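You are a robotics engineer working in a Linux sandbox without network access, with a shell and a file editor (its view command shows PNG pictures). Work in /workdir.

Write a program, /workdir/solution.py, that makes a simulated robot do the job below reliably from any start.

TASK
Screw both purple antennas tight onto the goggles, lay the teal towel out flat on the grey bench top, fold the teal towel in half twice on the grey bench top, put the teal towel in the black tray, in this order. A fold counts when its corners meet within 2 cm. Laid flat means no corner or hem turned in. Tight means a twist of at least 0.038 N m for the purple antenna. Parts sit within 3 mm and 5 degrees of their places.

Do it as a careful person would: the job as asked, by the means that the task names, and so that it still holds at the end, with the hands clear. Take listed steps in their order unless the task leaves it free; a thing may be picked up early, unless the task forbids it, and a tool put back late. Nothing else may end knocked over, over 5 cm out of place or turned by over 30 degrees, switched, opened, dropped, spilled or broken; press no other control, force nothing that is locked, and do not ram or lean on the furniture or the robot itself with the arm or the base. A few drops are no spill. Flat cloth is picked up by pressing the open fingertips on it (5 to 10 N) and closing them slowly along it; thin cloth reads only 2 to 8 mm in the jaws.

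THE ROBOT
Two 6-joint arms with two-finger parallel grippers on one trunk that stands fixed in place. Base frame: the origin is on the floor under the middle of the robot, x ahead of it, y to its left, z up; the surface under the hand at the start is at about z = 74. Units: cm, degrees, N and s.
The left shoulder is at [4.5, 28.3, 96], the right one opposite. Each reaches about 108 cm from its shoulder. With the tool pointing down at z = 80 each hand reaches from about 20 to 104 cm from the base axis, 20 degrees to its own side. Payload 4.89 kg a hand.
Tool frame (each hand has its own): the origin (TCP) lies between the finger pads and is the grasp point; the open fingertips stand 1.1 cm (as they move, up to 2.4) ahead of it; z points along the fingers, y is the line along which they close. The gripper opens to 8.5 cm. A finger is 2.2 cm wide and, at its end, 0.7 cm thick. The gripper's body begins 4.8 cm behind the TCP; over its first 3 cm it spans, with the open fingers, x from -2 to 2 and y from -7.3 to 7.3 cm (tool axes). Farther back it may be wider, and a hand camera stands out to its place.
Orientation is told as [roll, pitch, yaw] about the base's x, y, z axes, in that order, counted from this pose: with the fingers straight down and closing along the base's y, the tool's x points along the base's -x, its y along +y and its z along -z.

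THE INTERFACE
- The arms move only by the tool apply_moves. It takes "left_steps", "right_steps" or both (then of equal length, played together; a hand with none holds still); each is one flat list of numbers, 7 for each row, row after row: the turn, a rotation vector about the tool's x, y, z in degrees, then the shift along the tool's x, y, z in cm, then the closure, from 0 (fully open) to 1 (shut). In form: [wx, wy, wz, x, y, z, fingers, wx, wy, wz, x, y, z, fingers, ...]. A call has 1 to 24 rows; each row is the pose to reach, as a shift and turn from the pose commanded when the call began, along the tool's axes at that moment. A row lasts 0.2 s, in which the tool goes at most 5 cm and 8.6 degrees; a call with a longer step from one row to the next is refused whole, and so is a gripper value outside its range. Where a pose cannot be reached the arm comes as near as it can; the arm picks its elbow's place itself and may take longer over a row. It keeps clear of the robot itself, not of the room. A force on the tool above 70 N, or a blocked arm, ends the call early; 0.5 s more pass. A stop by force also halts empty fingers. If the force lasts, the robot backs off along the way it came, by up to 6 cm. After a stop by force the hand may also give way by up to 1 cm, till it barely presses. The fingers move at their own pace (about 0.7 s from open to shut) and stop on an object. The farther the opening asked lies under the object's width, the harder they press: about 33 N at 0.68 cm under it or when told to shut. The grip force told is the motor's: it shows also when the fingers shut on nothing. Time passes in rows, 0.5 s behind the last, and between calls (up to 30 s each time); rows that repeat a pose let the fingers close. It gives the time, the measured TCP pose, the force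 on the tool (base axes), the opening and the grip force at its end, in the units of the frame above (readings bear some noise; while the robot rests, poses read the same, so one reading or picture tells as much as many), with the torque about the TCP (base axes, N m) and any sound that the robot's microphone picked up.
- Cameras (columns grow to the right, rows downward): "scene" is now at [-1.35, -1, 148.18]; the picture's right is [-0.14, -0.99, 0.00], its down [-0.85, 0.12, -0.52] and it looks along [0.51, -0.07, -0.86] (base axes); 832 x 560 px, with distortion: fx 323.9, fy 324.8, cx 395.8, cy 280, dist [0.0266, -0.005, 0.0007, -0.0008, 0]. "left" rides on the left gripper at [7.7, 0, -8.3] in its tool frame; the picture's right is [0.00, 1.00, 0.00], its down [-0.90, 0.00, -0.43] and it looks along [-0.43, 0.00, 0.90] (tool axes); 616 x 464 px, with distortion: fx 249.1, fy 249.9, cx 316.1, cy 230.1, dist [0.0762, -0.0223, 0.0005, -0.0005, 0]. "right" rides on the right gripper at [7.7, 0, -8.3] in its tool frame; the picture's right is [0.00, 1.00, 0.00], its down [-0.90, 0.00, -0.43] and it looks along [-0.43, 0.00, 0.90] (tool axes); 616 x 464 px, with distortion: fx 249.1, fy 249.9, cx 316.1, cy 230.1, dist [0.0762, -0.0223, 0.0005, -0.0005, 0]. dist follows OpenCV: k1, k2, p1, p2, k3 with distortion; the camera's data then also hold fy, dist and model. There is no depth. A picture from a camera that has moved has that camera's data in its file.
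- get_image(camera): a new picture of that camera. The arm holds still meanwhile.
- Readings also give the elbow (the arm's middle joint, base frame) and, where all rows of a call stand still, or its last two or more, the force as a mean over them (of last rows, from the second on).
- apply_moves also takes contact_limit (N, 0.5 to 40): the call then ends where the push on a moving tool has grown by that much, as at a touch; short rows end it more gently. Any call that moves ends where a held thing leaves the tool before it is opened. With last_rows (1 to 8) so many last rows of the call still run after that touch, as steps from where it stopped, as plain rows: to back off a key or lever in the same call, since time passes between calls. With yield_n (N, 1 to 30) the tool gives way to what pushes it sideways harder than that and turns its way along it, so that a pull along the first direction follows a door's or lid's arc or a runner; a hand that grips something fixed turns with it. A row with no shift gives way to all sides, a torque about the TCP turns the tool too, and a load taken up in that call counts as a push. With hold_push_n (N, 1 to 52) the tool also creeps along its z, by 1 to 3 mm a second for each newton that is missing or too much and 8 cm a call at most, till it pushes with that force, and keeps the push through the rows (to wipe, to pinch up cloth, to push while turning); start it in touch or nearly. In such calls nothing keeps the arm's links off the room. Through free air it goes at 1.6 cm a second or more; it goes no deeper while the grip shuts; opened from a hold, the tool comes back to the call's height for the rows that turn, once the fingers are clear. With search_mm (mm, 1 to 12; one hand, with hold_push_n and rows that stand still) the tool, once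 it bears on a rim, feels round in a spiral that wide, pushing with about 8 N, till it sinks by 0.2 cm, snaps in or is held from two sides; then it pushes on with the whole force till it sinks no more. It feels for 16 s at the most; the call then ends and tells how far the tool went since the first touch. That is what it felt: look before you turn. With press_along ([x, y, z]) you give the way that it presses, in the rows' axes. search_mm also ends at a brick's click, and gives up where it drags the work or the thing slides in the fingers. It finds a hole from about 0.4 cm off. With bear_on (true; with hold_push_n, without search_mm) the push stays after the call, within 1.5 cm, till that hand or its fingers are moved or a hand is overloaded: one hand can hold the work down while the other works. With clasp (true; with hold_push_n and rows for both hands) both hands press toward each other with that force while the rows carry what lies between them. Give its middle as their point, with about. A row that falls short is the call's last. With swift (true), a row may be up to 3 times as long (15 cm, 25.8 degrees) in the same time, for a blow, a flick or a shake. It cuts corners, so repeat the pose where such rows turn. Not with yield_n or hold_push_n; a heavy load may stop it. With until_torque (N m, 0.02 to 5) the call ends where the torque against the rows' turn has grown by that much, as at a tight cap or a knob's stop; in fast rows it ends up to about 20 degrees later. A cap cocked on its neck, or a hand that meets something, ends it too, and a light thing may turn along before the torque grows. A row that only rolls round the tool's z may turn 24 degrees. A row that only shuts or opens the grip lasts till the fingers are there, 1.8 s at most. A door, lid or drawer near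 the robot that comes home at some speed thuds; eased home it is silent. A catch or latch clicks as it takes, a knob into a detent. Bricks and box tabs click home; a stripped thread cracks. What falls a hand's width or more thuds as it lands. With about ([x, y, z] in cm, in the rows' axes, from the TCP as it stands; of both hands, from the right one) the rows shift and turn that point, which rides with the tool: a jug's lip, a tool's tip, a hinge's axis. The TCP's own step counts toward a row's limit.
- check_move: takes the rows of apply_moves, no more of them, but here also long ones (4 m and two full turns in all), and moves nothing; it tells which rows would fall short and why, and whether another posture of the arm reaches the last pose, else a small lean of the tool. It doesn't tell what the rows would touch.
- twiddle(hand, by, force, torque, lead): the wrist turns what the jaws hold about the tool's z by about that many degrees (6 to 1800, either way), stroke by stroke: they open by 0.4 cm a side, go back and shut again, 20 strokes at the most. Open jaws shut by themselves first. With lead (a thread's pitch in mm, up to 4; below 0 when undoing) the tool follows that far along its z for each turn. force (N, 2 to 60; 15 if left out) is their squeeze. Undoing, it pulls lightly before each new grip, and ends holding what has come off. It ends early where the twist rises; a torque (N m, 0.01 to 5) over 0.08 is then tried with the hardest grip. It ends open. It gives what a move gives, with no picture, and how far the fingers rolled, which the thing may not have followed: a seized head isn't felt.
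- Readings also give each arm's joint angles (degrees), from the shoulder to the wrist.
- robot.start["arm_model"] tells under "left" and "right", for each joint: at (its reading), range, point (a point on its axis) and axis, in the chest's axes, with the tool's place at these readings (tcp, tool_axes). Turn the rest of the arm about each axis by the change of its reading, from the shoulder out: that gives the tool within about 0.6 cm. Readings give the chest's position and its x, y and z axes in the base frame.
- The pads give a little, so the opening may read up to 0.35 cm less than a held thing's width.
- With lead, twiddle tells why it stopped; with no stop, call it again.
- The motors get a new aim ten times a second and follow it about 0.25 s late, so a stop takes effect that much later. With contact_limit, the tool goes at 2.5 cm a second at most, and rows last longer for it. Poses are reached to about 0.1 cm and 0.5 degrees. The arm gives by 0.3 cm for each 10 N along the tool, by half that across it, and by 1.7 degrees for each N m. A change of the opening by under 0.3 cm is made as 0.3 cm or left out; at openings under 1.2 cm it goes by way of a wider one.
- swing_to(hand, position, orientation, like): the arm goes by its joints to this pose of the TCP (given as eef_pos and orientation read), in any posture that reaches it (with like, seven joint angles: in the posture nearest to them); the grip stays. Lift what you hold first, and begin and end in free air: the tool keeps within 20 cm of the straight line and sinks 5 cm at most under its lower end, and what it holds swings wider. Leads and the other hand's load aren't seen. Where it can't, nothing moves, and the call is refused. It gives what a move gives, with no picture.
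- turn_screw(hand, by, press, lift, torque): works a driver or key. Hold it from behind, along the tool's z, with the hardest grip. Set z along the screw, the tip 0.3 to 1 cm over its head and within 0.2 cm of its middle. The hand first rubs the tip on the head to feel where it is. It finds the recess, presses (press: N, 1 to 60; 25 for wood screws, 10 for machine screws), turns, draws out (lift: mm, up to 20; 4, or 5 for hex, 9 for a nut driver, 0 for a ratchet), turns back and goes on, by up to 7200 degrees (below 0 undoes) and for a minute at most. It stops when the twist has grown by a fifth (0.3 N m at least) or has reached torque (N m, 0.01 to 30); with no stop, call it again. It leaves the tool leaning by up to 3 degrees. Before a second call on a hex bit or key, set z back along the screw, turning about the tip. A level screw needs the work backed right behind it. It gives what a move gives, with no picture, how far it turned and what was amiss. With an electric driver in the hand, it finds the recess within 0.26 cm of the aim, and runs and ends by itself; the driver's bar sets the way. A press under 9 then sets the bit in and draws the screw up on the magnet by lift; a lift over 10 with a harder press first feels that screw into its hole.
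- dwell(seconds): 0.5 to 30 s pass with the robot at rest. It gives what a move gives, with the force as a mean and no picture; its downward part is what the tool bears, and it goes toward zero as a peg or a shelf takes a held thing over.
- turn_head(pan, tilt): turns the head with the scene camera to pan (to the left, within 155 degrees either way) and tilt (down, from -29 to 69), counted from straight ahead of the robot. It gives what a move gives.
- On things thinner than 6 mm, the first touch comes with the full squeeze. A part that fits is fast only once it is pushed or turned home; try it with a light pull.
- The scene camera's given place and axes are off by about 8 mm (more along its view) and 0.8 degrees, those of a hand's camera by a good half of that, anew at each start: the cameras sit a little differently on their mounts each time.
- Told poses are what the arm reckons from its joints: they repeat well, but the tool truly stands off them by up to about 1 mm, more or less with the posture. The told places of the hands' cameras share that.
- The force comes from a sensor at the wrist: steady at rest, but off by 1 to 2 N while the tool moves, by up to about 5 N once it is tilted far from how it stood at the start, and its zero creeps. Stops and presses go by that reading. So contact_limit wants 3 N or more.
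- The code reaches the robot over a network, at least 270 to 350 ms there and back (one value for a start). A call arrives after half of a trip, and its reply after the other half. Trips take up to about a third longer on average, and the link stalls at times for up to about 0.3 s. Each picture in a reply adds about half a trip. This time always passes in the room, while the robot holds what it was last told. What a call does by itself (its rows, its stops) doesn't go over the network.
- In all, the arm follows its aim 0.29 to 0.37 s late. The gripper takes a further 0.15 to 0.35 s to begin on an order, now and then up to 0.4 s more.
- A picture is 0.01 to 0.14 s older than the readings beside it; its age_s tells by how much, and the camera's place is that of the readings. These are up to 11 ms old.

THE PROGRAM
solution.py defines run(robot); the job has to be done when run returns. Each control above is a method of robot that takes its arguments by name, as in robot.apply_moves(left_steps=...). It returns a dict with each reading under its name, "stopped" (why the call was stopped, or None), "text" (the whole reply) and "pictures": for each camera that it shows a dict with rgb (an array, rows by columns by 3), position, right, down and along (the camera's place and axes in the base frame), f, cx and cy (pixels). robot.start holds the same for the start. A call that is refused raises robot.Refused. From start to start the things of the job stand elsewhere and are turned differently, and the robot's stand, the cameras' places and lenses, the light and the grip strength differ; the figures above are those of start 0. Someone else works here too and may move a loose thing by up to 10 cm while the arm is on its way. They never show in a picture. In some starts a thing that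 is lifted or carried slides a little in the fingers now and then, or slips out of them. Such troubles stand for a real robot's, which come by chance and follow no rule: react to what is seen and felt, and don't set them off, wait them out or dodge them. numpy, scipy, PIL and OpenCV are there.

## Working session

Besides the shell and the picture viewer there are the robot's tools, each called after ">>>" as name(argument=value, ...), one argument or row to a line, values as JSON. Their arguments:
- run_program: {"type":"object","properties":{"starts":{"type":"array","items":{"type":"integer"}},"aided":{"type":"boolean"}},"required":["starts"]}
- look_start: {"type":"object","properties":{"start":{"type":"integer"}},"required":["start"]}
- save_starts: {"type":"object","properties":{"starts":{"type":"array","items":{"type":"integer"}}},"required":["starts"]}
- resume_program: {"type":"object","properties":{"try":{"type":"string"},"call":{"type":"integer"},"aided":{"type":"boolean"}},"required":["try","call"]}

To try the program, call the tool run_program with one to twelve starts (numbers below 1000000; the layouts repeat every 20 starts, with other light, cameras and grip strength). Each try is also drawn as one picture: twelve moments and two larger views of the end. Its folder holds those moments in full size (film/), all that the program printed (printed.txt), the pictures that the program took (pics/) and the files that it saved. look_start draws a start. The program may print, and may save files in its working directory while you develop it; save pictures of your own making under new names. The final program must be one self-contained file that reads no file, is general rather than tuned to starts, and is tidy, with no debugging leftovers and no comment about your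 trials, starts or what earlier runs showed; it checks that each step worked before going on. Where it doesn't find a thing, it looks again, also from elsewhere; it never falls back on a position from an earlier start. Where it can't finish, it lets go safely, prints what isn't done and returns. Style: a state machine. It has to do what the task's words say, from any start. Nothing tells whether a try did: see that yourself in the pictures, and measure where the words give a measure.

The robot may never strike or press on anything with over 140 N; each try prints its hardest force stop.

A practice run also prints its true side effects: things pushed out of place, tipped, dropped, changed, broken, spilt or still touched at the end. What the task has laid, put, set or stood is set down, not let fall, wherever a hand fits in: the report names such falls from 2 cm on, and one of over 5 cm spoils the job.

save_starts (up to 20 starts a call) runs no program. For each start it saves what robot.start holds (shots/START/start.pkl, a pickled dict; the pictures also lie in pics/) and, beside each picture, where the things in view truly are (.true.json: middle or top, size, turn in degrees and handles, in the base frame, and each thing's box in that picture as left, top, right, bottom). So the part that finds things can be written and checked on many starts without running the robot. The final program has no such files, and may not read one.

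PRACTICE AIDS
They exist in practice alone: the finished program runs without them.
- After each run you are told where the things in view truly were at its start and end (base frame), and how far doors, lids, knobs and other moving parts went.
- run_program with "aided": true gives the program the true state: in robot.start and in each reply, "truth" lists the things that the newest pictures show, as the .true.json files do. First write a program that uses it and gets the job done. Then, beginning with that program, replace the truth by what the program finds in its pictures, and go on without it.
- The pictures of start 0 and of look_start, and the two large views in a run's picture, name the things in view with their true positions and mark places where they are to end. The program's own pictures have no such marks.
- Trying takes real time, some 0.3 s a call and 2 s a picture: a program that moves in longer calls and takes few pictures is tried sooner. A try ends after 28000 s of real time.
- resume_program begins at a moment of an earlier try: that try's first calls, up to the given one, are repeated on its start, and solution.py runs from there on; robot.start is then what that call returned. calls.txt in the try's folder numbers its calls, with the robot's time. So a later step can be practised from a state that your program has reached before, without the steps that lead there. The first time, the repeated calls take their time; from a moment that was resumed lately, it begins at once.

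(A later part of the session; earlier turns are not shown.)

```bash
cd /workdir; ls; wc -l src/*; cat dev/build.sh dev/final.sh
```

```text
__pycache__
dev
pics
runs
shots
solution.py
src
start0
v
   92 src/a_head.py
  159 src/b_view.py
  176 src/c_arms.py
  170 src/d_cloth.py
  168 src/e_site.py
  298 src/f_antenna.py
  494 src/g_towel.py
  209 src/h_main.py
 1766 total
#!/bin/bash
# build.sh experiment.py... : library + dev helpers + experiment
cd /workdir; cat src/[a-y]_*.py dev/util.py $(for f in "$@"; do echo dev/$f; done) > solution.py; python3 -m py_compile solution.py; date
#!/bin/bash
cd /workdir; cat src/[a-y]_*.py | grep -v '  # dev$' > solution.py; python3 -m py_compile solution.py; grep -n 'log(\b\|P\["\|rep\b\|truth' solution.py | grep -v np.log; python3 -m pyflakes solution.py 2>/dev/null; wc -l solution.py; date
```

```bash
cd /workdir; cat src/a_head.py src/b_view.py src/c_arms.py
```

```text
"""Screw two antennas onto video goggles, then spread, fold and stow a towel.

Lengths are in cm, angles in degrees, forces in N; places are in the base frame.
"""
import itertools

import cv2
import numpy as np
from scipy import ndimage, optimize, spatial
from scipy.spatial.transform import Rotation

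LEFT, RIGHT = "left", "right"
HANDS = (LEFT, RIGHT)
SIDE = {LEFT: 1.0, RIGHT: -1.0}
UP = np.array([0.0, 0.0, 1.0])
FINGERS_DOWN = np.diag([-1.0, 1.0, -1.0])

# The gripper.
JAW_MAX = 8.5
PAD_HALF_WIDTH = 1.1
TIP_OPEN, TIP_SHUT = 1.1, 2.4
CLEAR_ROWS = 268  # Above this row of a hand's picture the fingers hide nothing.

# The arm: from the TCP to the wrist, the wrist's two offsets, and the two long links nearly stretched.
HAND_LENGTH, WRIST_BACK, WRIST_OFFSET, ARM_SPAN = 24.2, 10.0, 13.4, 80.0
ARM_NEAR = 30.5  # Low over the bench the wrist comes no nearer to the arm's root.

# The things of the job.
BENCH_ABOUT = 74.0
TOWEL_LONG, TOWEL_SHORT, CLOTH = 43.8, 29.4, 0.3
TRAY_LONG, TRAY_SHORT, TRAY_HEIGHT, TRAY_FLOOR = 28.5, 21.5, 3.5, 0.4
GOGGLES_LONG, GOGGLES_SHORT, GOGGLES_TOP = 17.2, 11.9, 4.2
STUD_GAP, STUD_FORWARD, STUD_TOP = 11.0, 3.4, 5.2
CAP_WIDTH, CAP_TO_NUT, CAP_OVER_FOOT, ANTENNA_LENGTH = 1.66, 2.85, 3.6, 4.6
LYING_SLOPE, SEATED_FOOT, THREAD_LEAD_MM, TIGHT_TWIST = 3.0, 4.6, 0.7, 0.055


class Setback(Exception):
    """A step did not work; the state machine decides how to go on."""


# ---------------------------------------------------------------- geometry

def wrap(angle, period=360.0):
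    return (angle + period / 2) % period - period / 2


def norm(v):
    return float(np.linalg.norm(v))


def unit(v):
    return np.asarray(v, float) / max(norm(v), 1e-9)


def azimuth(v):
    return float(np.degrees(np.arctan2(v[1], v[0])))


def heading(angle):
    return np.array([np.cos(np.radians(angle)), np.sin(np.radians(angle))])


def at(xy, z):
    return np.array([xy[0], xy[1], z], float)


def raised(places, z):
    return np.concatenate([places, np.full(np.shape(places)[:-1] + (1,), z)], axis=-1)


def turn(axis, angle):
    return Rotation.from_rotvec(unit(axis) * angle, degrees=True).as_matrix()


def attitude(yaw=0.0, tilt=0.0, toward=0.0):
    """Tool axes: turned by yaw, the fingers tilted from straight down toward an azimuth."""
    return turn(at(heading(toward - 90.0), 0.0), tilt) @ turn(UP, yaw) @ FINGERS_DOWN


def split_attitude(axes):
    """The yaw and the tilt (a level rotation vector) that make up these tool axes."""
    axis = np.cross(UP, -axes[:, 2])
    tilt = unit(axis) * np.degrees(np.arctan2(norm(axis), -axes[2, 2]))
    level = Rotation.from_rotvec(-tilt, degrees=True).as_matrix() @ axes @ FINGERS_DOWN
    return azimuth(level[:, 0]), tilt


def tip_length(opening):
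    """How far the fingertips stand ahead of the TCP."""
    return TIP_SHUT - (TIP_SHUT - TIP_OPEN) * (opening / JAW_MAX) ** 2.2


# ---------------------------------------------------------------- pictures

# Each paint as a direction in the plane of (log R/G, log B/G), with the spread
# of that direction and the least strength that counts.
PAINTS = {
    "teal": (181.0, 13.0, 0.30),
    "purple": (61.0, 20.0, 0.40),
    "gold": (-77.0, 10.0, 0.38),
    "wood": (-57.0, 11.0, 0.24),
    "orange": (-40.0, 14.0, 0.50),
}


class View:
    """A picture with its camera; mount corrects the camera's told pose."""

    def __init__(self, picture, mount=None):
        self.rgb = picture["rgb"]
        self.lens = np.array([[picture["f"], 0, picture["cx"]],
                              [0, picture.get("fy", picture["f"]), picture["cy"]], [0, 0, 1.0]])
        self.dist = np.array(picture.get("dist", np.zeros(5)), float)
        told = np.column_stack([picture["right"], picture["down"], picture["along"]])
        self.axes = Rotation.from_matrix(told).as_matrix()
        self.position = np.array(picture["position"], float)
        if mount is not None:
            self.position = self.position + self.axes @ mount[:3]
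            self.axes = self.axes @ Rotation.from_rotvec(mount[3:], degrees=True).as_matrix()
        smooth = cv2.GaussianBlur(self.rgb.astype(np.float32), (0, 0), 0.8) + 6.0
        self.light = smooth.mean(axis=2)
        self.chroma = np.log(smooth[..., [0, 2]] / smooth[..., 1:2])
        grey = (np.linalg.norm(self.chroma, axis=2) < 0.25) & (self.light > 55) & (self.light < 235)
        self.grey = 120.0
        if grey.sum() > 2000:
            self.chroma -= np.median(self.chroma[grey], axis=0)
            self.grey = float(np.median(self.light[grey]))

    def pixels(self, in_camera):
        """Pixels of points given in the camera's own axes."""
        depth = np.maximum(in_camera[..., 2], 1e-3)
        x, y = in_camera[..., 0] / depth, in_camera[..., 1] / depth
        k1, k2, p1, p2, k3 = self.dist
        r2 = np.minimum(x * x + y * y, 3.5)
        gain = 1 + r2 * (k1 + r2 * (k2 + r2 * k3))
        u = x * gain + 2 * p1 * x * y + p2 * (r2 + 2 * x * x)
        v = y * gain + 2 * p2 * x * y + p1 * (r2 + 2 * y * y)
        return np.stack([u, v], axis=-1) * np.diag(self.lens)[:2] + self.lens[:2, 2]

    def project(self, points):
        return self.pixels((np.asarray(points, float) - self.position) @ self.axes)

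    def rays(self, pixels):
        flat = cv2.undistortPoints(np.array(pixels, float).reshape(-1, 1, 2), self.lens, self.dist)
        return np.column_stack([flat.reshape(-1, 2), np.ones(len(flat))]) @ self.axes.T

    def on_plane(self, pixels, z):
        """The places (x, y) at height z that these pixels show."""
        rays = self.rays(pixels)
        reach = (z - self.position[2]) / np.minimum(rays[:, 2:], -1e-3)
        return (self.position + rays * reach)[:, :2]

    def paint(self, name):
        direction, spread, least = PAINTS[name]
        a, b = self.chroma[..., 0], self.chroma[..., 1]
        off = np.abs(wrap(np.degrees(np.arctan2(b, a)) - direction))
        return (off < spread) & (np.hypot(a, b) > least) & (self.light > 0.2 * self.grey)

    def spots(self, name, least=3, last_row=CLEAR_ROWS):
        """The middle pixel of each patch of a paint."""
        mask = cv2.morphologyEx(self.paint(name).astype(np.uint8), cv2.MORPH_CLOSE, np.ones((3, 3), np.uint8))
        contours = cv2.findContours(mask, cv2.RETR_EXTERNAL, cv2.CHAIN_APPROX_SIMPLE)[0]
        moments = [cv2.moments(cv2.convexHull(contour)) for contour in contours]
        middles = [np.array([m["m10"], m["m01"]]) / m["m00"] for m in moments if m["m00"] >= least]
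        return [middle for middle in middles if middle[1] < last_row]

    def places(self, name, z):
        """Where the patches of a paint lie if they are at this height."""
        return [self.on_plane(spot, z)[0] for spot in self.spots(name)]

    def look_up(self, image, places, z):
        """The values of an image at places of this height; nan where those are out of sight."""
        pixels = self.project(raised(places, z))
        in_sight = np.all((pixels >= 0) & (pixels < (self.light.shape[1] - 1, CLEAR_ROWS)), axis=-1)
        return np.where(in_sight, sample(image.astype(np.float32), pixels), np.nan)

    def blackness(self):
        return np.clip((0.62 - self.light / self.grey) / 0.2, 0.0, 1.0) * (np.linalg.norm(self.chroma, axis=2) < 0.3)

    def clutter(self):
        """Where something other than the bare bench shows."""
        return (np.linalg.norm(self.chroma, axis=2) > 0.2) | (self.light < 0.45 * self.grey) | (self.light > 1.45 * self.grey)


def grid(middle, half, cell):
    ticks = np.arange(-half, half + cell / 2, cell)
    return middle + np.stack(np.meshgrid(ticks, ticks, indexing="ij"), axis=-1)


def sightings(views, name):
    """The points at which the lines of sight to patches of a paint meet, one line from each of two views."""
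    points = []
    for spots in itertools.product(*(view.spots(name, 25) for view in views)):
        across = [np.eye(3) - np.outer(*[unit(view.rays(spot)[0])] * 2) for view, spot in zip(views, spots)]
        point = np.linalg.solve(sum(across), sum(part @ view.position for part, view in zip(across, views)))
        if norm(across[0] @ (point - views[0].position)) < 0.6:
            points.append(point)
    return points


def sample(image, pixels):
    """Values of an image between its pixels."""
    return ndimage.map_coordinates(image, [pixels[..., 1], pixels[..., 0]], order=1, mode="nearest")


def pad_outline(opening):
    """Points on the rims of the two open pads, with the way out of the pad, in the tool frame."""
    points, outward = [], []
    for y in (-opening / 2, opening / 2):
        for x in np.linspace(-0.75, 0.75, 10):
            points.append((x, y, TIP_OPEN))
            outward.append((0, 0, 1))
        for z in np.linspace(TIP_OPEN - 3.3, TIP_OPEN - 0.5, 10):
            points += [(-PAD_HALF_WIDTH, y, z), (PAD_HALF_WIDTH, y, z)]
            outward += [(-1, 0, 0), (1, 0, 0)]
    return np.array(points, float), np.array(outward, float)


def fit_mount(view, tcp, axes, opening):
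    """The hand camera's mounting error (shift, turn) from where it sees the pads; also the fit's contrast."""
    points, outward = pad_outline(opening)
    rim = (points @ axes.T + tcp - view.position) @ view.axes
    beyond = rim + 0.01 * outward @ axes.T @ view.axes
    along = view.pixels(rim + 0.01 * np.cross(outward, (0, 1, 0)) @ axes.T @ view.axes) - view.pixels(rim)
    normal = np.stack([-along[:, 1], along[:, 0]], axis=1) / np.linalg.norm(along, axis=1, keepdims=True)
    normal *= np.sign(np.sum(normal * (view.pixels(beyond) - view.pixels(rim)), axis=1))[:, None]

    def contrast(pixels, image, step):
        inside, outside = sample(image, pixels - step * normal), sample(image, pixels + step * normal)
        return (outside - inside) / (outside + inside)

    steps = np.arange(-1.5, 1.51, 0.1)
    shifts = np.stack(np.meshgrid(steps[3:-3], steps[3:-3], steps, indexing="ij"), axis=-1).reshape(-1, 3)
    scores = np.minimum(contrast(view.pixels(rim - shifts[:, None]), view.light, 2.5), 0.3).mean(axis=1)
    mount = np.concatenate([shifts[np.argmax(scores)], np.zeros(3)])

    def seen(m):
        return view.pixels((rim - m[:3]) @ Rotation.from_rotvec(m[3:], degrees=True).as_matrix())

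    offsets = np.arange(-4.0, 4.01, 0.1)
    for _ in range(2):
        probes = seen(mount) + offsets[:, None, None] * normal
        slope = sample(view.light, probes + normal) - sample(view.light, probes - normal)
        edges = probes[np.argmax(slope, axis=0), np.arange(len(rim))]
        mount = optimize.least_squares(
            lambda m: np.concatenate([np.sum((seen(m) - edges) * normal, axis=1) / 0.3, m[3:] / (0.15, 0.15, 0.5)]),
            mount, loss="soft_l1").x
    misfit = np.abs(np.sum((seen(mount) - edges) * normal, axis=1))
    return mount, float(np.mean(misfit < 0.8))



# ---------------------------------------------------------------- the arms

class Pose:
    """A place and attitude of a TCP, with the jaws' opening."""

    def __init__(self, position, axes, opening):
        self.position, self.axes, self.opening = np.array(position, float), axes, float(opening)

    def but(self, position=None, axes=None, opening=None, shift=(0, 0, 0)):
        return Pose((self.position if position is None else np.array(position, float)) + shift,
                    self.axes if axes is None else axes, self.opening if opening is None else opening)


class Arms:
    """Moves the two hands between poses of the base frame and takes their pictures."""

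    def __init__(self, robot):
        self.robot = robot
        self.reading = robot.dwell(seconds=0.5)
        self.aim = {hand: self.measured(hand) for hand in HANDS}
        self.mount = {}
        self.root = {hand: np.array([6.0, 42.0 * SIDE[hand], 0.0]) + self.reading["chest position"] for hand in HANDS}

    def measured(self, hand, opening=None):
        axes = Rotation.from_euler("xyz", self.reading[hand + "_orientation"], degrees=True).as_matrix()
        return Pose(self.reading[hand + "_eef_pos"], axes @ FINGERS_DOWN,
                    min(self.width(hand), JAW_MAX) if opening is None else opening)

    def width(self, hand):
        return self.reading[hand + "_gripper_width"]

    def holds(self, hand):
        return self.aim[hand].opening < 0.1 and self.width(hand) > 0.1

    def force(self, hand):
        return np.array(self.reading[hand + "_ft_force"], float)

    def yaw(self, hand):
        return split_attitude(self.aim[hand].axes)[0]

    def facing(self, hand, position):
        """The yaw at which the wrist stands in the middle of its range."""
        out = position[:2] - self.root[hand][:2]
        return azimuth(out) + SIDE[hand] * np.degrees(np.arcsin(min(1.0, WRIST_OFFSET / norm(out))))

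    def wrist_turn(self, hand, position, yaw):
        return wrap(yaw - self.facing(hand, position))

    def easier_yaw(self, hand, place, yaw, later_place=None, later_turn=0.0):
        """The yaw or its opposite, whichever leaves the wrist more room here and after a later turn."""
        swing = 0.0 if later_place is None else wrap(self.facing(hand, later_place) - self.facing(hand, place))

        def strain(choice):
            now = self.wrist_turn(hand, place, choice)
            return max(abs(now), abs(now + later_turn - swing))

        return min((yaw, yaw + 180.0), key=strain)

    def reaches(self, hand, position, axes=FINGERS_DOWN):
        wrist = position - HAND_LENGTH * axes[:, 2]
        across = at(heading(self.facing(hand, wrist) + 90.0), 0.0)
        wrist = wrist + WRIST_BACK * unit(np.cross(across, axes[:, 2])) + SIDE[hand] * WRIST_OFFSET * across
        return norm(wrist - self.root[hand]) < ARM_SPAN

    def cramped(self, hand, position, axes=FINGERS_DOWN):
        """By how much the wrist would stand too near the arm's root."""
        out = position - HAND_LENGTH * axes[:, 2] - self.root[hand]
        return ARM_NEAR - 0.4 * max(out[2] - 7.0, 0.0) - norm(out[:2])

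    def upright(self, hand, position, yaw, opening):
        """A pose with the fingers down, or leaning as little as the arm's reach demands."""
        position = np.array(position, float)
        cramped = self.cramped(hand, position)
        if cramped > 0:
            tilt = np.degrees(np.arcsin(min(cramped / HAND_LENGTH, 0.8)))
            return Pose(position, attitude(yaw, tilt, azimuth(self.root[hand] - position)), opening)
        for tilt in range(0, 65, 5):
            axes = attitude(yaw, tilt, self.facing(hand, position))
            if self.reaches(hand, position, axes):
                return Pose(position, axes, opening)
        raise Setback("a place is out of reach")

    def paths(self, goals, step, least=1):
        """Rows that lead the hands through their poses in step, the wrists staying within their range."""
        goals = {hand: goal if isinstance(goal, list) else [goal] for hand, goal in goals.items()}
        rows, last = {hand: [] for hand in goals}, dict(self.aim)
        for k in range(max(map(len, goals.values()))):
            legs, count = {}, least
            for hand, poses in goals.items():
                goal = poses[min(k, len(poses) - 1)]
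                start, end = self.coordinates(hand, last[hand]), self.coordinates(hand, goal)
                legs[hand], last[hand] = (start, end - start), goal
                shift, rotation = norm((end - start)[:3]), norm((end - start)[3:6])
                only_rolls = len(goals) == 1 and norm((end - start)[:5]) < 1e-6
                count = max(count, int(np.ceil(max(shift / step, rotation / (22.0 if only_rolls else 7.6)))))
            for hand, (start, change) in legs.items():
                for q in start + change * np.arange(1, count + 1)[:, None] / count:
                    lean = Rotation.from_rotvec([q[3], q[4], 0], degrees=True).as_matrix()
                    rows[hand].append(Pose(q[:3], lean @ attitude(q[5]), q[6] if least > 1 else last[hand].opening))
        return rows

    def coordinates(self, hand, pose):
        yaw, tilt = split_attitude(pose.axes)
        yaw = self.facing(hand, pose.position) + self.wrist_turn(hand, pose.position, yaw)
        return np.concatenate([pose.position, tilt[:2], [yaw, pose.opening]])

    def numbers(self, hand, rows):
        base, flat = self.aim[hand], []
        for row in rows:
            flat += [*Rotation.from_matrix(base.axes.T @ row.axes).as_rotvec(degrees=True),
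                     *(base.axes.T @ (row.position - base.position)), np.clip(1 - row.opening / JAW_MAX, 0, 1)]
        return [float(value) for value in flat]

    def note(self, reply, hands=()):
        """Take in a reply; the named hands are aimed anew at where they stand."""
        self.reading = reply
        for hand in hands:
            self.aim[hand] = self.measured(hand, self.aim[hand].opening)
        return reply

    def rest(self, seconds=0.5, hands=()):
        self.note(self.robot.dwell(seconds=seconds), hands)

    def miss(self, hand, pose):
        """How far the hand stands from a pose: cm, degrees."""
        now = self.measured(hand)
        return np.array([norm(now.position - pose.position),
                         np.degrees(Rotation.from_matrix(now.axes.T @ pose.axes).magnitude())])

    def play(self, rows, **options):
        """Play the hands' rows together; returns why they ended early, or None."""
        length = len(next(iter(rows.values())))
        size = int(np.ceil(length / np.ceil(length / 24)))
        for first in range(0, length, size):
            part = {hand: poses[first:first + size] for hand, poses in rows.items()}
            steps = {hand + "_steps": self.numbers(hand, poses) for hand, poses in part.items()}
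            self.reading = reply = self.robot.apply_moves(**steps, **options)
            self.aim.update({hand: poses[-1] for hand, poses in part.items()})
            stopped = reply["stopped"]
            if stopped or "hold_push_n" in options:
                self.note(reply, part)
            elif any(np.any(self.miss(hand, self.aim[hand]) > (1.2, 4.0)) for hand in part):
                self.note(reply, part)
                stopped = "the arm fell short"
            if stopped:
                log("STOP", stopped[:140], reply["text"][:0 if "left the tool" in stopped else 900].replace("\n", " | "))  # dev
                return stopped
        return None

    def move(self, goals, step=4.5):
        """Move through free air; goals maps each hand to a pose or a list of poses."""
        stopped = self.play(self.paths(goals, step))
        if stopped:
            raise Setback("a move was stopped: " + stopped)

    def touch(self, hand, depth, step=0.2):
        """Sink by this much at most; returns whether the hand met something."""
        return bool(self.play(self.paths({hand: self.aim[hand].but(shift=-depth * UP)}, step), contact_limit=3.0))

    def jaws(self, openings, rows=1, **options):
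        goals = {hand: self.aim[hand].but(opening=width) for hand, width in openings.items()}
        return self.play(self.paths(goals, 1.0, least=rows), **options)

    def view(self, camera):
        return View(self.robot.get_image(camera=camera)["pictures"][camera], self.mount.get(camera))

    def calibrate(self, hand):
        """Learn how the camera sits on the open hand; returns whether the pads showed well enough."""
        self.mount.pop(hand, None)
        self.rest()
        pose = self.measured(hand)
        self.mount[hand], agreement = fit_mount(self.view(hand), pose.position, pose.axes, self.width(hand))
        log("mount", hand, self.mount[hand].round(2), agreement)  # dev
        return agreement > 0.35
```

```bash
cd /workdir; cat src/g_towel.py
```

```text
# ---------------------------------------------------------------- handling the towel

def fingertips_at(spot, axes, opening, order=None):
    """The pose whose lowest fingertip edge stands at a spot; order is the opening asked, if another."""
    edge = -PAD_HALF_WIDTH * np.sign(axes[2, 0]) * (abs(axes[2, 0]) > 0.1)
    return Pose(spot - axes @ (edge, 0.0, tip_length(opening)), axes, opening if order is None else order)


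class EndGrip:
    """Both hands side by side at an end of the halved towel, leaning apart, their jaws closing along the strip."""

    SPLAY = {LEFT: -20.0, RIGHT: 6.0}
    FLAP, INSET = 3.6, 2.0

    def __init__(self, long_side, short_side, z):
        self.way, self.across, self.z = unit(long_side), heading(azimuth(long_side) - 90.0), z
        self.offsets = {LEFT: self.INSET * unit(short_side), RIGHT: short_side - self.INSET * unit(short_side)}

    def places(self, corner, run):
        return {hand: corner + offset + run * self.way for hand, offset in self.offsets.items()}

    def poses(self, corner, run, rise, lean=0.0, opening=0.0, order=None):
        """The fingertips so far to the left of a loose corner and so high, the fingers leaning to the left."""
        return {hand: fingertips_at(at(place, self.z + rise), turn(at(self.way, 0.0), self.SPLAY[hand]) @ attitude(
            azimuth(SIDE[hand] * self.across), lean, azimuth(self.way)), opening, order)
            for hand, place in self.places(corner, run).items()}


class ClothHands:
    """Pinches cloth, carries it between two hands and lets it go."""

    def __init__(self, arms, site):
        self.arms, self.site = arms, site
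        self.span, self.yaws = 0.0, {}

    def height(self, clearance):
        """The TCP's height at which shut fingertips stand this far over the bench."""
        return self.site.z + TIP_SHUT + clearance

    def shut_at(self, hand, place, clearance, yaw):
        return self.arms.upright(hand, at(place, self.height(clearance)), yaw, 0.0)

    def park(self, hand):
        return {hand: Pose(at(self.site.parking[hand], self.site.z + 30), attitude(), JAW_MAX)}

    def look(self, place, height=38.0):
        """See the whole towel from above; None if it is not there."""
        for _ in range(3):
            self.arms.move({LEFT: self.arms.upright(LEFT, at(place - (3.0, 0.0), self.site.z + height), 0.0, JAW_MAX),
                            **self.park(RIGHT)})
            towel = Towel.seen(self.arms.view(LEFT), self.site.z + CLOTH)
            if towel is None or towel.whole and norm(towel.middle - place) < 12.0:
                break
            place = np.maximum(towel.middle, (ARM_NEAR, self.site.parking[RIGHT][1] + 25.0))
        log("LOOK", towel and towel.middle.round(1), tw(self.arms))  # dev
        return towel

    def confirm(self, hands):
        if not all(self.arms.holds(hand) for hand in hands):
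            raise Setback("the towel is not in the fingers")

    # Pinching.

    def press(self, places, axes, opening, thickness, push=6.5):
        """Set the open fingertips down at these places till they bear; returns the spots they then aim at."""
        arms = self.arms
        spots = {hand: at(place, self.site.z + thickness) for hand, place in places.items()}

        def descend(rise):
            rows = arms.paths({hand: fingertips_at(spots[hand] + rise * UP, axes[hand], opening) for hand in spots}, 3.0)
            if arms.play({hand: poses + poses[-1:] * 2 for hand, poses in rows.items()}):
                raise Setback("the fingers met something on their way down")
            return {hand: arms.force(hand)[2] for hand in spots}

        arms.move({hand: fingertips_at(spots[hand] + 9.0 * UP, axes[hand], opening) for hand in spots})
        free = descend(4.0)
        for _ in range(8):
            lacking = {hand: push - force + free[hand] for hand, force in descend(0.0).items()}
            log("  press", ["%.2f %.1f" % (spots[h][2] - 74, push - lacking[h]) for h in spots])  # dev
            if all(-3.5 < lack < 1.8 for lack in lacking.values()):
                return spots
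            for hand, lack in lacking.items():
                spots[hand] = spots[hand] - np.clip(0.05 * lack, -1.0, 0.4) * UP
        raise Setback("the fingers found no footing")

    def gather(self, spots, axes, opening, toward=np.zeros(2), ease=0.22):
        """Shut the pressed fingers slowly, drawing back as they lengthen, and lift what they have gathered.

        The finger that stands toward a given side keeps its place.
        """
        arms = self.arms
        for _ in range(4):
            widths = [*np.arange(max(map(arms.width, spots)) - 0.45, 1.2, -0.45), *[0.0] * 5]
            rolls = [0.1 * (-1) ** k for k in range(len(widths) - 1)] + [0.0]
            if not arms.play({hand: [fingertips_at(spot + at((opening - max(before, 1.0)) / 2 * toward, ease * (width == 0)),
                                                   axes[hand] @ turn(UP, roll), before, width)
                                     for before, width, roll in zip([max(map(arms.width, spots))] + widths, widths, rolls)]
                              for hand, spot in spots.items()}):
                break
        for _ in range(3):
            if not arms.play({hand: [arms.aim[hand].but(shift=rise * UP, opening=0.0) for rise in (1.0, 2.5)]
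                              for hand in spots}):
                break
        arms.note(arms.reading, list(spots))

    def pinch_axes(self, hand, corner, yaw):
        """Tool axes with both fingertips level, leaning as little as the arm needs."""
        low, high = (at(corner.tip + corner.inward, self.site.z + rise) for rise in (2.0, 13.0))
        for lean in sorted(range(-30, 31, 5), key=abs):
            axes = attitude(yaw, lean, yaw if heading(yaw) @ corner.inward > 0 else yaw + 180.0)
            if self.arms.reaches(hand, high, axes) and self.arms.cramped(hand, low, axes) <= 0:
                return axes
        return self.arms.upright(hand, low if self.arms.cramped(hand, low) > 0 else high, yaw, 0.0).axes

    def pinch(self, corners, yaws, layers, bite):
        """Look at each corner from close by and pinch it up; a hand that misses tries again.

        For a deep bite the fingers land on the bare bench beside the tip and slide in, so that no layer stays behind.
        """
        arms, corners = self.arms, dict(corners)
        opening = min(2 * bite + 3.8, JAW_MAX)
        for attempt in range(3):
            hands = [hand for hand in corners if not self.arms.holds(hand)]
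            if not hands:
                break
            if attempt:
                self.release(hands)
            above = {hand: at(corners[hand].tip + corners[hand].inward, self.site.z + 13) for hand in hands}
            axes = {hand: self.pinch_axes(hand, corners[hand], yaws[hand]) for hand in hands}
            arms.move({hand: Pose(above[hand], axes[hand], opening) for hand in hands})
            places, slides = {}, {}
            for hand in hands:
                corner = Towel(arms.view(hand), self.site.z + min(layers, 3) * CLOTH).corner_near(corners[hand], 4.0)
                depth = bite + 0.3 * (corner.angle < 75) + 0.2 * (axes[hand][2, 2] > -0.98) + 0.5 * attempt
                corners[hand], slides[hand] = corner, (depth - 0.6) * (bite > 1.8) * corner.inward
                places[hand] = corner.tip + depth * corner.inward - slides[hand]
            spots = self.press(places, axes, opening, 0.0, 6.5 if layers == 1 else 4.5)
            if bite > 1.8:
                spots = {hand: spot + at(slides[hand], 0.0) for hand, spot in spots.items()}
                arms.move({hand: fingertips_at(spots[hand], axes[hand], opening) for hand in hands}, step=0.5)
            self.gather(spots, axes, opening)
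            for h in hands: c = corners[h]; d = min(corners_now(arms) - arms.aim[h].position, key=norm); log("PQ", h, attempt, layers, "ang %.0f w %.2f along %.1f lat %.1f z %.1f" % (c.angle, arms.width(h), d[:2] @ c.inward, np.cross(c.inward, d[:2]), d[2]), "t", arms.reading["t"])  # dev
        self.confirm(corners)
        return corners

    def release(self, hands, opening=4.5, rise=12.0):
        """Open slowly and draw the fingers off along their length."""
        arms = self.arms
        arms.jaws(dict.fromkeys(hands, opening), rows=3)
        arms.move({hand: arms.aim[hand].but(shift=-rise * arms.aim[hand].axes[:, 2]) for hand in hands})

    def pat(self, spots, spreading):
        """Press a ridge flat with the shut fingertips at these spots, and spread it by opening them so far."""
        arms = self.arms
        axes = {hand: arms.aim[hand].axes for hand in spots}
        arms.move({hand: fingertips_at(spots[hand] + 4.5 * UP, axes[hand], 0.0) for hand in spots})
        arms.jaws(dict.fromkeys(spots, 0.0))
        strokes = [(rise, 0.0) for rise in (3.0, 2.0, 1.0, 0.4, 0.0, 0.0)] + [(0.0, share * spreading) for share in (0.25, 0.5, 0.75, 1, 1, 1)]
        arms.play({hand: [fingertips_at(spots[hand] + rise * UP, axes[hand], width) for rise, width in strokes] for hand in spots})
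        clear = {hand: arms.aim[hand].but(shift=12.0 * UP) for hand in spots}
        if arms.play(arms.paths({hand: [arms.aim[hand].but(shift=2.0 * UP), clear[hand]] for hand in spots}, 4.5)):
            arms.move(clear)

    def release_hem(self, layers):
        """Let go of a hem's two corners and smooth out what the pinch has left in them."""
        middle, spots = self.line()[0][:2], {}
        for hand in HANDS:
            aim, diagonal = self.arms.aim[hand], heading(self.arms.yaw(hand))
            tip = (aim.position + TIP_SHUT * aim.axes[:, 2])[:2]
            spots[hand] = at(tip + 2.5 * np.sign(diagonal @ (middle - tip)) * diagonal, self.site.z + 0.25 * layers)
        self.release(HANDS, rise=4.5)
        self.pat(spots, 2.5)

    # Carrying with both hands.

    def link_hands(self):
        """From now on both hands keep their span and turn with the line between them."""
        _, line, self.span = self.line()
        self.yaws = {hand: self.arms.yaw(hand) - line for hand in HANDS}

    def line(self):
        """The middle between the hands, the azimuth from the right to the left one, and their span."""
        left, right = (self.arms.aim[hand].position for hand in HANDS)
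        return (left + right) / 2, azimuth(left - right), norm((left - right)[:2])

    def tauten(self, length, stride=0.5):
        """Part the hands until the hem between them is just straight."""
        arms, pulls = self.arms, []
        middle, line, span = self.line()
        for self.span in np.arange(min(span, length - 0.5) - 0.2, length + 0.3, stride):
            self.carry([(middle[:2], middle[2] - self.height(0.0), line)])
            pulls.append((arms.force(RIGHT) - arms.force(LEFT))[:2] @ heading(line) / 2)
            if pulls[-1] > min(pulls) + 1.0:
                self.span -= 0.4
                break
        log("TAUT", "%.1f -> %.1f" % (span, self.span), np.round(pulls, 1), [arms.width(h) for h in HANDS])  # dev

    def carry(self, stations, step=3.5):
        """Lead the linked hands through stations: their middle (x, y), their clearance, their line's azimuth."""
        middle, line, _ = self.line()
        last, goals = np.array([*middle, line]), {hand: [] for hand in HANDS}
        for place, clearance, line in stations:
            station = np.array([*place, self.height(clearance), last[3] + wrap(line - last[3])])
            for q in np.linspace(last, station, 2 + int(abs(station[3] - last[3]) / 15))[1:]:
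                for hand in HANDS:
                    position = q[:3] + at(SIDE[hand] * self.span / 2 * heading(q[3]), 0.0)
                    goals[hand].append(self.arms.upright(hand, position, q[3] + self.yaws[hand], 0.0))
            last = station
        self.arms.move(goals, step)
        self.confirm(HANDS)

    def take_edge(self, corners, later_middle):
        """Pinch two corners that will hang side by side, the right hand's on the right."""
        turning = wrap(90.0 - azimuth(corners[LEFT].tip - corners[RIGHT].tip))
        half = norm(corners[LEFT].tip - corners[RIGHT].tip) / 2
        yaws = {}
        for hand, corner in corners.items():
            later = later_middle + (0.0, SIDE[hand] * half)
            yaws[hand] = azimuth(corner.inward)
            if abs(self.arms.wrist_turn(hand, later, yaws[hand] + turning)) > 110:
                yaws[hand] = self.arms.easier_yaw(hand, corner.tip, yaws[hand], later, turning)
        self.pinch(corners, yaws, 1, 0.6)
        self.link_hands()

    def let_go(self):
        """Lay what the hands may hold on the free lane, and rise with open jaws."""
        arms, site = self.arms, self.site
        held = [hand for hand in HANDS if arms.holds(hand)]
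        if held:
            places = np.array([arms.aim[hand].position[:2] for hand in held])
            shift = np.maximum((site.near + 18.0, site.right) - places.min(axis=0), 0.0)
            top = max(site.z + 40.0 * (shift[1] > 5.0), site.z + 16.0, *(arms.aim[hand].position[2] for hand in held))
            for share, z in ((0.0, top), (1.0, top), (1.0, site.z + 5.0)):
                arms.play(arms.paths({hand: arms.upright(hand, at(place + share * shift, z), arms.yaw(hand), 0.0)
                                      for hand, place in zip(held, places)}, 3.0))
        arms.jaws(dict.fromkeys(HANDS, 5.0))
        for hand in HANDS:
            aim = arms.aim[hand]
            arms.play(arms.paths({hand: aim.but(at(aim.position, max(aim.position[2], site.z + 21.0)))}, 4.0))


class TowelWork(ClothHands):
    """Spreads, folds and stows the towel, using the free lane of the bench."""

    AHEAD = np.array([1.0, 0.0])
    OFFSET = 0.9  # The first fold lays the upper layer so far to the left; the second fold's bend takes that up.
    BITE = 3.6

    def lane(self):
        """The middle of the place where the towel is spread."""
        return np.array([self.site.near + TOWEL_SHORT / 2, self.site.right + TOWEL_LONG / 2])

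    def far_hem(self):
        """How far out the held hem ends when the towel is drawn away from the robot."""
        return max(self.site.near, self.site.front + 11.0) + TOWEL_SHORT

    # Spreading.

    def retrieve(self, near):
        """With the right hand, find the towel wherever it lies, take it by its bulk and lay it on the lane."""
        arms, site = self.arms, self.site
        arms.move(self.park(LEFT))

        def cloth_in(view):
            places = find_paint(view, "teal", site.z)
            return places if len(places) > 200 else None

        places = site.search("the towel", cloth_in, near)
        places = site.search("the towel", cloth_in, places.mean(axis=0))
        depth = spatial.cKDTree(places).query_ball_point(places, 4.0, return_length=True) / 200
        place = places[np.argmax(4.0 * depth + [min(site.clearance(place), 7.0) for place in places])]
        above = arms.upright(RIGHT, at(place, site.z + 16.0), 0.0, 6.5)
        arms.move({RIGHT: above})
        arms.play(arms.paths({RIGHT: fingertips_at(at(place, site.z), above.axes, 6.5)}, 0.5), contact_limit=4.0)
        arms.jaws({RIGHT: 0.0}, rows=16, hold_push_n=6.0)
        arms.move({RIGHT: self.shut_at(RIGHT, place, 44.0, 0.0)}, step=3.0)
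        self.confirm([RIGHT])
        end = np.array([site.near + 14.0, site.right + 6.0])
        arms.move({RIGHT: [self.shut_at(RIGHT, end + (0.0, aside), clearance, 0.0) for aside, clearance in ((0.0, 44.0), (6.0, 4.0))]})
        self.release([RIGHT], 6.5)

    def free_corners(self, towel):
        """The tips of a heap that the left hand can take without touching anything else, the most corner-like first."""
        site = self.site
        return sorted((corner for corner in towel.corners() if self.arms.reaches(LEFT, at(corner.tip, self.height(3.0)))
                       and site.clearance(corner.tip) > 5.0 and corner.tip[0] > site.front + 3.0),
                      key=lambda corner: abs(corner.angle - 85.0) / 15.0 - min(site.clearance(corner.tip), 12.0))

    def draw_out(self, corner, layers, bite):
        """Hang the towel from a corner and lay it along the lane; returns its far end and how far off that is."""
        arms, site = self.arms, self.site
        start, lane = np.array([site.near + 2.0, site.right - 3.0]), 68.0
        way = heading(lane)
        turning = wrap(lane + 180.0 - azimuth(corner.inward))
        yaw = arms.easier_yaw(LEFT, corner.tip, azimuth(corner.inward), start + 30 * way, turning)
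        corner = self.pinch({LEFT: corner}, {LEFT: yaw}, layers, bite)[LEFT]
        arms.move({LEFT: [self.shut_at(LEFT, corner.tip + (0.0, 4.0), 24.0, yaw),
                          self.shut_at(LEFT, start + 6 * way, 50.0, yaw + turning),
                          self.shut_at(LEFT, start, 56.0, yaw + turning)]})
        self.confirm([LEFT])
        arms.move({LEFT: [self.shut_at(LEFT, start + run * way, clearance, yaw + turning)
                          for run, clearance in ((16.0, 49.0), (32.0, 37.0), (62.0, 7.0), (68.0, 2.0))]}, step=4.0)
        self.confirm([LEFT])
        arms.move({RIGHT: arms.upright(RIGHT, at(start + 18 * way, site.z + 24.0), lane, JAW_MAX)})
        towel, held = Towel(arms.view(RIGHT), site.z + CLOTH), arms.aim[LEFT].position[:2]
        tail = max(towel.corners(), key=lambda c: norm(c.tip - held), default=None)
        if tail is None:
            raise Setback("the towel's far end is not in view")
        log("TAIL", tail.tip.round(1), "%.0f %.0f len %.1f" % (tail.angle, azimuth(tail.inward), norm(tail.tip - held)), tw(arms))  # dev
        return tail, norm(tail.tip - held)

    def lay_diagonal(self, tail):
        """With one corner in the left hand, take the opposite one and lay the towel out between them."""
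        arms, site = self.arms, self.site
        self.pinch({RIGHT: tail}, {RIGHT: azimuth(tail.inward)}, 1, 0.8)
        self.link_hands()
        end = np.array([site.near + 1.0, site.right])
        line = next((line for line in range(90, 55, -5)
                     if arms.reaches(RIGHT, at(end + (TOWEL_SHORT + 1) * heading(line - 56), self.height(2.0)))), 60)
        middle, back = end + 25 * heading(line), heading(line - 90)
        self.carry([(middle + 16 * back, 27.0, line), (middle + 32 * back, 25.0, line)], step=4.5)
        self.tauten(np.hypot(TOWEL_LONG, TOWEL_SHORT) - 1.5, 1.2)
        self.carry([(middle + run * back, clearance, line) for run, clearance in ((25, 19), (6, 4), (0, 0.7))])
        self.release(HANDS)

    def open_heap(self, corner):
        """Work from any tip of a heap to two opposite corners, and lay the towel out between those."""
        for attempt in range(3):
            if attempt:
                self.release([LEFT])
                self.arms.move(self.park(RIGHT))
            corner, length = self.draw_out(corner, *((1, 0.8) if attempt else (2, 1.5)))
            if length > (45.0 if attempt else 48.0):
                break
        self.lay_diagonal(corner)

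    def hang_by_hem(self, corners, start, way):
        """Take the corners of a long hem and hang the towel over a place, from which it will go this way."""
        self.take_edge(corners, start)
        middle, line, _ = self.line()
        self.carry([(middle[:2] + 2 * way, 13.0, line), (start + 7 * way, TOWEL_SHORT + 5, 90), (start, TOWEL_SHORT + 2, 90)], 4.5)
        self.tauten(TOWEL_LONG)

    def lay_flat(self, first, second):
        """Hang the towel from the corners of a long hem and draw it onto the bench."""
        site = self.site
        outward = first.tip[1] < second.tip[1]
        way = self.AHEAD if outward else -self.AHEAD
        end = np.array([self.far_hem() if outward else max(site.near + 1.0, min(site.front + 19.5, 42.0)), self.lane()[1]])
        start = end - (TOWEL_SHORT + 9) * way
        self.hang_by_hem({RIGHT: first, LEFT: second} if outward else {LEFT: first, RIGHT: second}, start, way)
        self.draw_flat(start, way)

    def draw_flat(self, start, way):
        """From where it hangs, draw the towel onto the bench behind its held hem."""
        self.carry([(start + run * way, clearance, 90) for run, clearance in (
            (12, TOWEL_SHORT - 4), (TOWEL_SHORT + 4, 4.0), (TOWEL_SHORT + 9, 0.5))], step=3.0)
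        self.release_hem(1)

    # Folding.

    def tip_below(self, hand, expected, layers, within):
        return Towel(self.arms.view(hand), self.site.z + layers * CLOTH).corner_near(expected, within).tip

    def fold_once(self, towel, choosy):
        """Hang the towel from its near long hem, drape it onto the bench and bring that hem back onto the other.

        Returns the middle of the strip that this makes. If choosy and a corner is bunched up in the jaws,
        it lays the towel flat again instead and returns None.
        """
        frame = towel.frame()
        k = min((k for k in range(4) if sides_of(frame)[k] > 36), key=lambda k: frame[k, 0] + frame[(k + 1) % 4, 0])
        start = np.array([max(self.site.front + 0.5, 37.5), self.lane()[1]])
        rep = Rep2(self.arms, 1)  # dev
        self.hang_by_hem({LEFT: corner_of(frame, k), RIGHT: corner_of(frame, k + 1)}, start, self.AHEAD)
        if choosy and self.span < TOWEL_LONG - 1.8:
            start[0] = self.far_hem() - TOWEL_SHORT - 9
            self.carry([(start, TOWEL_SHORT + 2, 90)])
            self.draw_flat(start, self.AHEAD)
            return None
        self.carry([(start + run * self.AHEAD, clearance, 90)
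                    for run, clearance in ((4, TOWEL_SHORT - 4), (18, 16.5), (28, 12), (18, 9.5), (14, 7.5))], step=3.0)
        rep("UNDER", start)  # dev
        tips = {hand: self.tip_below(hand, Corner(start + (6.5, SIDE[hand] * TOWEL_LONG / 2), (1.0, -SIDE[hand])), 1, 8.0)
                for hand in HANDS}
        line = azimuth(tips[LEFT] - tips[RIGHT])
        back = heading(line - 90)
        end = (tips[LEFT] + tips[RIGHT]) / 2 + self.OFFSET * heading(line) - 0.4 * back
        self.carry([(end + run * back, clearance, line + 0.7) for run, clearance in ((4, 4.5), (1.2, 2.1), (0, 0.6))], step=1.5)
        self.release_hem(2)
        rep("FOLD1", end)  # dev
        return end + TOWEL_SHORT / 4 * back

    def take_end(self, grip, corner):
        """Gather both layers of the strip's end into the jaws; corner is its loose corner."""
        arms, opening = self.arms, grip.FLAP + 1.0
        above = grip.poses(corner.tip, 1.0, 11.0, 6.0, opening)
        arms.move({hand: [pose.but(shift=at(-SIDE[hand] * 8.0 * grip.across, 7.0)), pose] for hand, pose in above.items()})
        tip = self.tip_below(LEFT, corner, 2, 3.0)
        self.rep.o = tip; self.rep("PICK"); log("   frame-tip", (corner.tip - tip).round(1))  # dev
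        axes = {hand: pose.axes for hand, pose in above.items()}
        spots = self.press(grip.places(tip, grip.FLAP - opening / 2), axes, opening, 0.28, 6.0)
        self.gather(spots, axes, opening, grip.way, 0.15)
        self.rep("GRIP"); log("   w", [arms.width(h) for h in HANDS])  # dev
        self.confirm(HANDS)

    def lead_end(self, grip, tip, stations, step):
        """Lead the held end through stations: how far beyond a tip, how high, how much the fingers lean."""
        poses = [grip.poses(tip, *station) for station in stations]
        self.arms.move({hand: [pair[hand] for pair in poses] for hand in HANDS}, step)
        self.confirm(HANDS)

    def fold_again(self, towel):
        """Lift the strip's right end, draw the strip within the right hand's reach and lay that end on the other.

        Returns the place of the four corners.
        """
        arms, site, frame = self.arms, self.site, towel.frame()
        k = right_end(frame, TOWEL_LONG)
        grip = EndGrip(frame[k - 1] - frame[k], frame[(k + 1) % 4] - frame[k], site.z)
        rep = self.rep = Rep(arms, frame[k - 1], grip.way, grip.across); rep("START")  # dev
        self.take_end(grip, corner_of(frame, k))
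        for drawn in range(8, 40):
            tip = frame[k - 1] - drawn * grip.way
            pose = grip.poses(tip, 0.0, 10.0)[RIGHT]
            if arms.reaches(RIGHT, pose.position, pose.axes) or tip[1] - TOWEL_LONG / 2 < site.right - 6.0:
                break
        self.lead_end(grip, tip, ((max(drawn - 42.0, -27.0), 8.0, 10.0), (-34.2, 16.0, 15.0), (-23.0, 16.5), (-13.0, 14.0), (-9.0, 10.0)), 3.0)
        aim = tip  # dev
        tip = self.tip_below(LEFT, Corner(tip, grip.across - grip.way), 2, 8.0)
        log("   drawn", drawn, (tip - aim).round(1), tip.round(1)); rep.o = tip; rep("UNDER")  # dev
        low, short, wide, goal = 2.6, grip.FLAP - 0.15, grip.FLAP + 1.4, tip - 0.35 * grip.across
        self.lead_end(grip, goal, ((-short - 3.0, low + 3.5), (-short - 0.5, low + 1.0), (-short, low)), 1.5)
        rep("LAID")  # dev
        opened = [grip.poses(goal, width / 2 - short - 0.2, low + 0.3 + 0.1 * width, 0.0, width, min(width + 1.0, wide))
                  for width in (0.6, *np.linspace(0.6, wide, 8))]
        arms.play({hand: [pair[hand] for pair in opened] for hand in HANDS})
        rep("OPEN")  # dev
        apart = {LEFT: at(-8.0 * grip.across, 14.0), RIGHT: at(-14.0 * grip.way, 14.0)}
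        arms.move({hand: [arms.aim[hand].but(shift=shift) for shift in (6.0 * UP, apart[hand])] for hand in HANDS}, step=3.0)
        rep("FOLD2")  # dev
        return tip

    # Stowing.

    def slanted(self, place, clearance, yaw, lean):
        """The shut right hand at a place, leaning over the cloth it holds as far as it can, up to this angle."""
        poses = (fingertips_at(at(place, self.site.z + clearance), attitude(yaw, -tilt, yaw), 0.0) for tilt in range(lean, 0, -5))
        return (next((pose for pose in poses if self.arms.reaches(RIGHT, pose.position, pose.axes)), None)
                or self.shut_at(RIGHT, place, clearance, yaw))

    def stow(self, towel):
        """Pinch all four corners, carry the towel by them and draw it into the tray."""
        arms, site, frame = self.arms, self.site, towel.frame()
        k = int(np.argmax(frame @ (-1.0, 1.0)))
        corner = towel.corner_near(corner_of(frame, k), 6.0)
        long_side = max(frame[(k + 1) % 4] - frame[k], frame[k - 1] - frame[k], key=norm)
        body = frame.mean(axis=0) - corner.tip - self.BITE * corner.inward
        arms.move(self.park(LEFT))
        site.find_tray_again()
        yaw, turning = azimuth(corner.inward), wrap(site.tray_heading - azimuth(long_side))
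        trail, length = heading(azimuth(body) + turning), 2 * norm(body) + self.BITE
        end = site.tray - (norm(body) - 1.6) * trail
        arms.move({RIGHT: arms.upright(RIGHT, at(corner.tip, site.z + 24.0), yaw, JAW_MAX)})
        grip = self.pinch({RIGHT: corner}, {RIGHT: yaw}, 4, self.BITE)[RIGHT].tip + self.BITE * corner.inward
        self.rep("SGRIP")  # dev
        arms.move({RIGHT: [self.slanted(grip + run * corner.inward, clearance, yaw, lean) for run, clearance, lean in (
            (0, 6, 25), (2, 14, 50), (5, 24, 70), (8, length + 13, 70))]}, step=3.0)
        self.rep("HANG")  # dev
        for stations, step in ((((length - 2, length + 13, 70), (length, length + 2, 70)), 3.5),
                               (((length - 6, length - 5, 70), (6, 8, 35), (1.5, 3, 0), (0, TRAY_FLOOR + 0.5, 0)), 2.5)):
            self.confirm([RIGHT])
            arms.move({RIGHT: [self.slanted(end + run * trail, clearance, yaw + turning, lean)
                               for run, clearance, lean in stations]}, step)
        self.rep.o = end - self.BITE * heading(yaw + turning); self.rep.w, self.rep.a = heading(azimuth(self.rep.w) + turning), heading(azimuth(self.rep.a) + turning); self.rep("STOWED")  # dev
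        arms.jaws({RIGHT: 2.0})
        arms.jaws({RIGHT: 7.5}, rows=18)
        arms.move({RIGHT: arms.aim[RIGHT].but(shift=6.0 * UP)}, step=3.0)
        self.rep("END")  # dev
        self.square_up(end - (self.BITE - 1.2) * heading(yaw + turning))
        self.rep("POST")  # dev

    def square_up(self, place):
        """Nudge the stack of corners in the tray together from both sides."""
        arms, axes = self.arms, self.arms.aim[RIGHT].axes
        spot = at(place, self.site.z + TRAY_FLOOR + 0.15)
        arms.move({RIGHT: fingertips_at(spot + 5.0 * UP, axes, 6.4)})
        arms.play(arms.paths({RIGHT: fingertips_at(spot, axes, 6.4)}, 0.5), contact_limit=4.0)
        if arms.measured(RIGHT).position[2] < fingertips_at(spot, axes, 6.4).position[2] + 0.5:
            arms.play({RIGHT: [fingertips_at(spot, axes, width + 0.4, width) for width in (*np.linspace(6.0, 2.8, 8), 2.8, 2.8)]})
            arms.jaws({RIGHT: 6.4}, rows=6)
        arms.move({RIGHT: arms.aim[RIGHT].but(shift=10.0 * UP)}, step=3.0)
```

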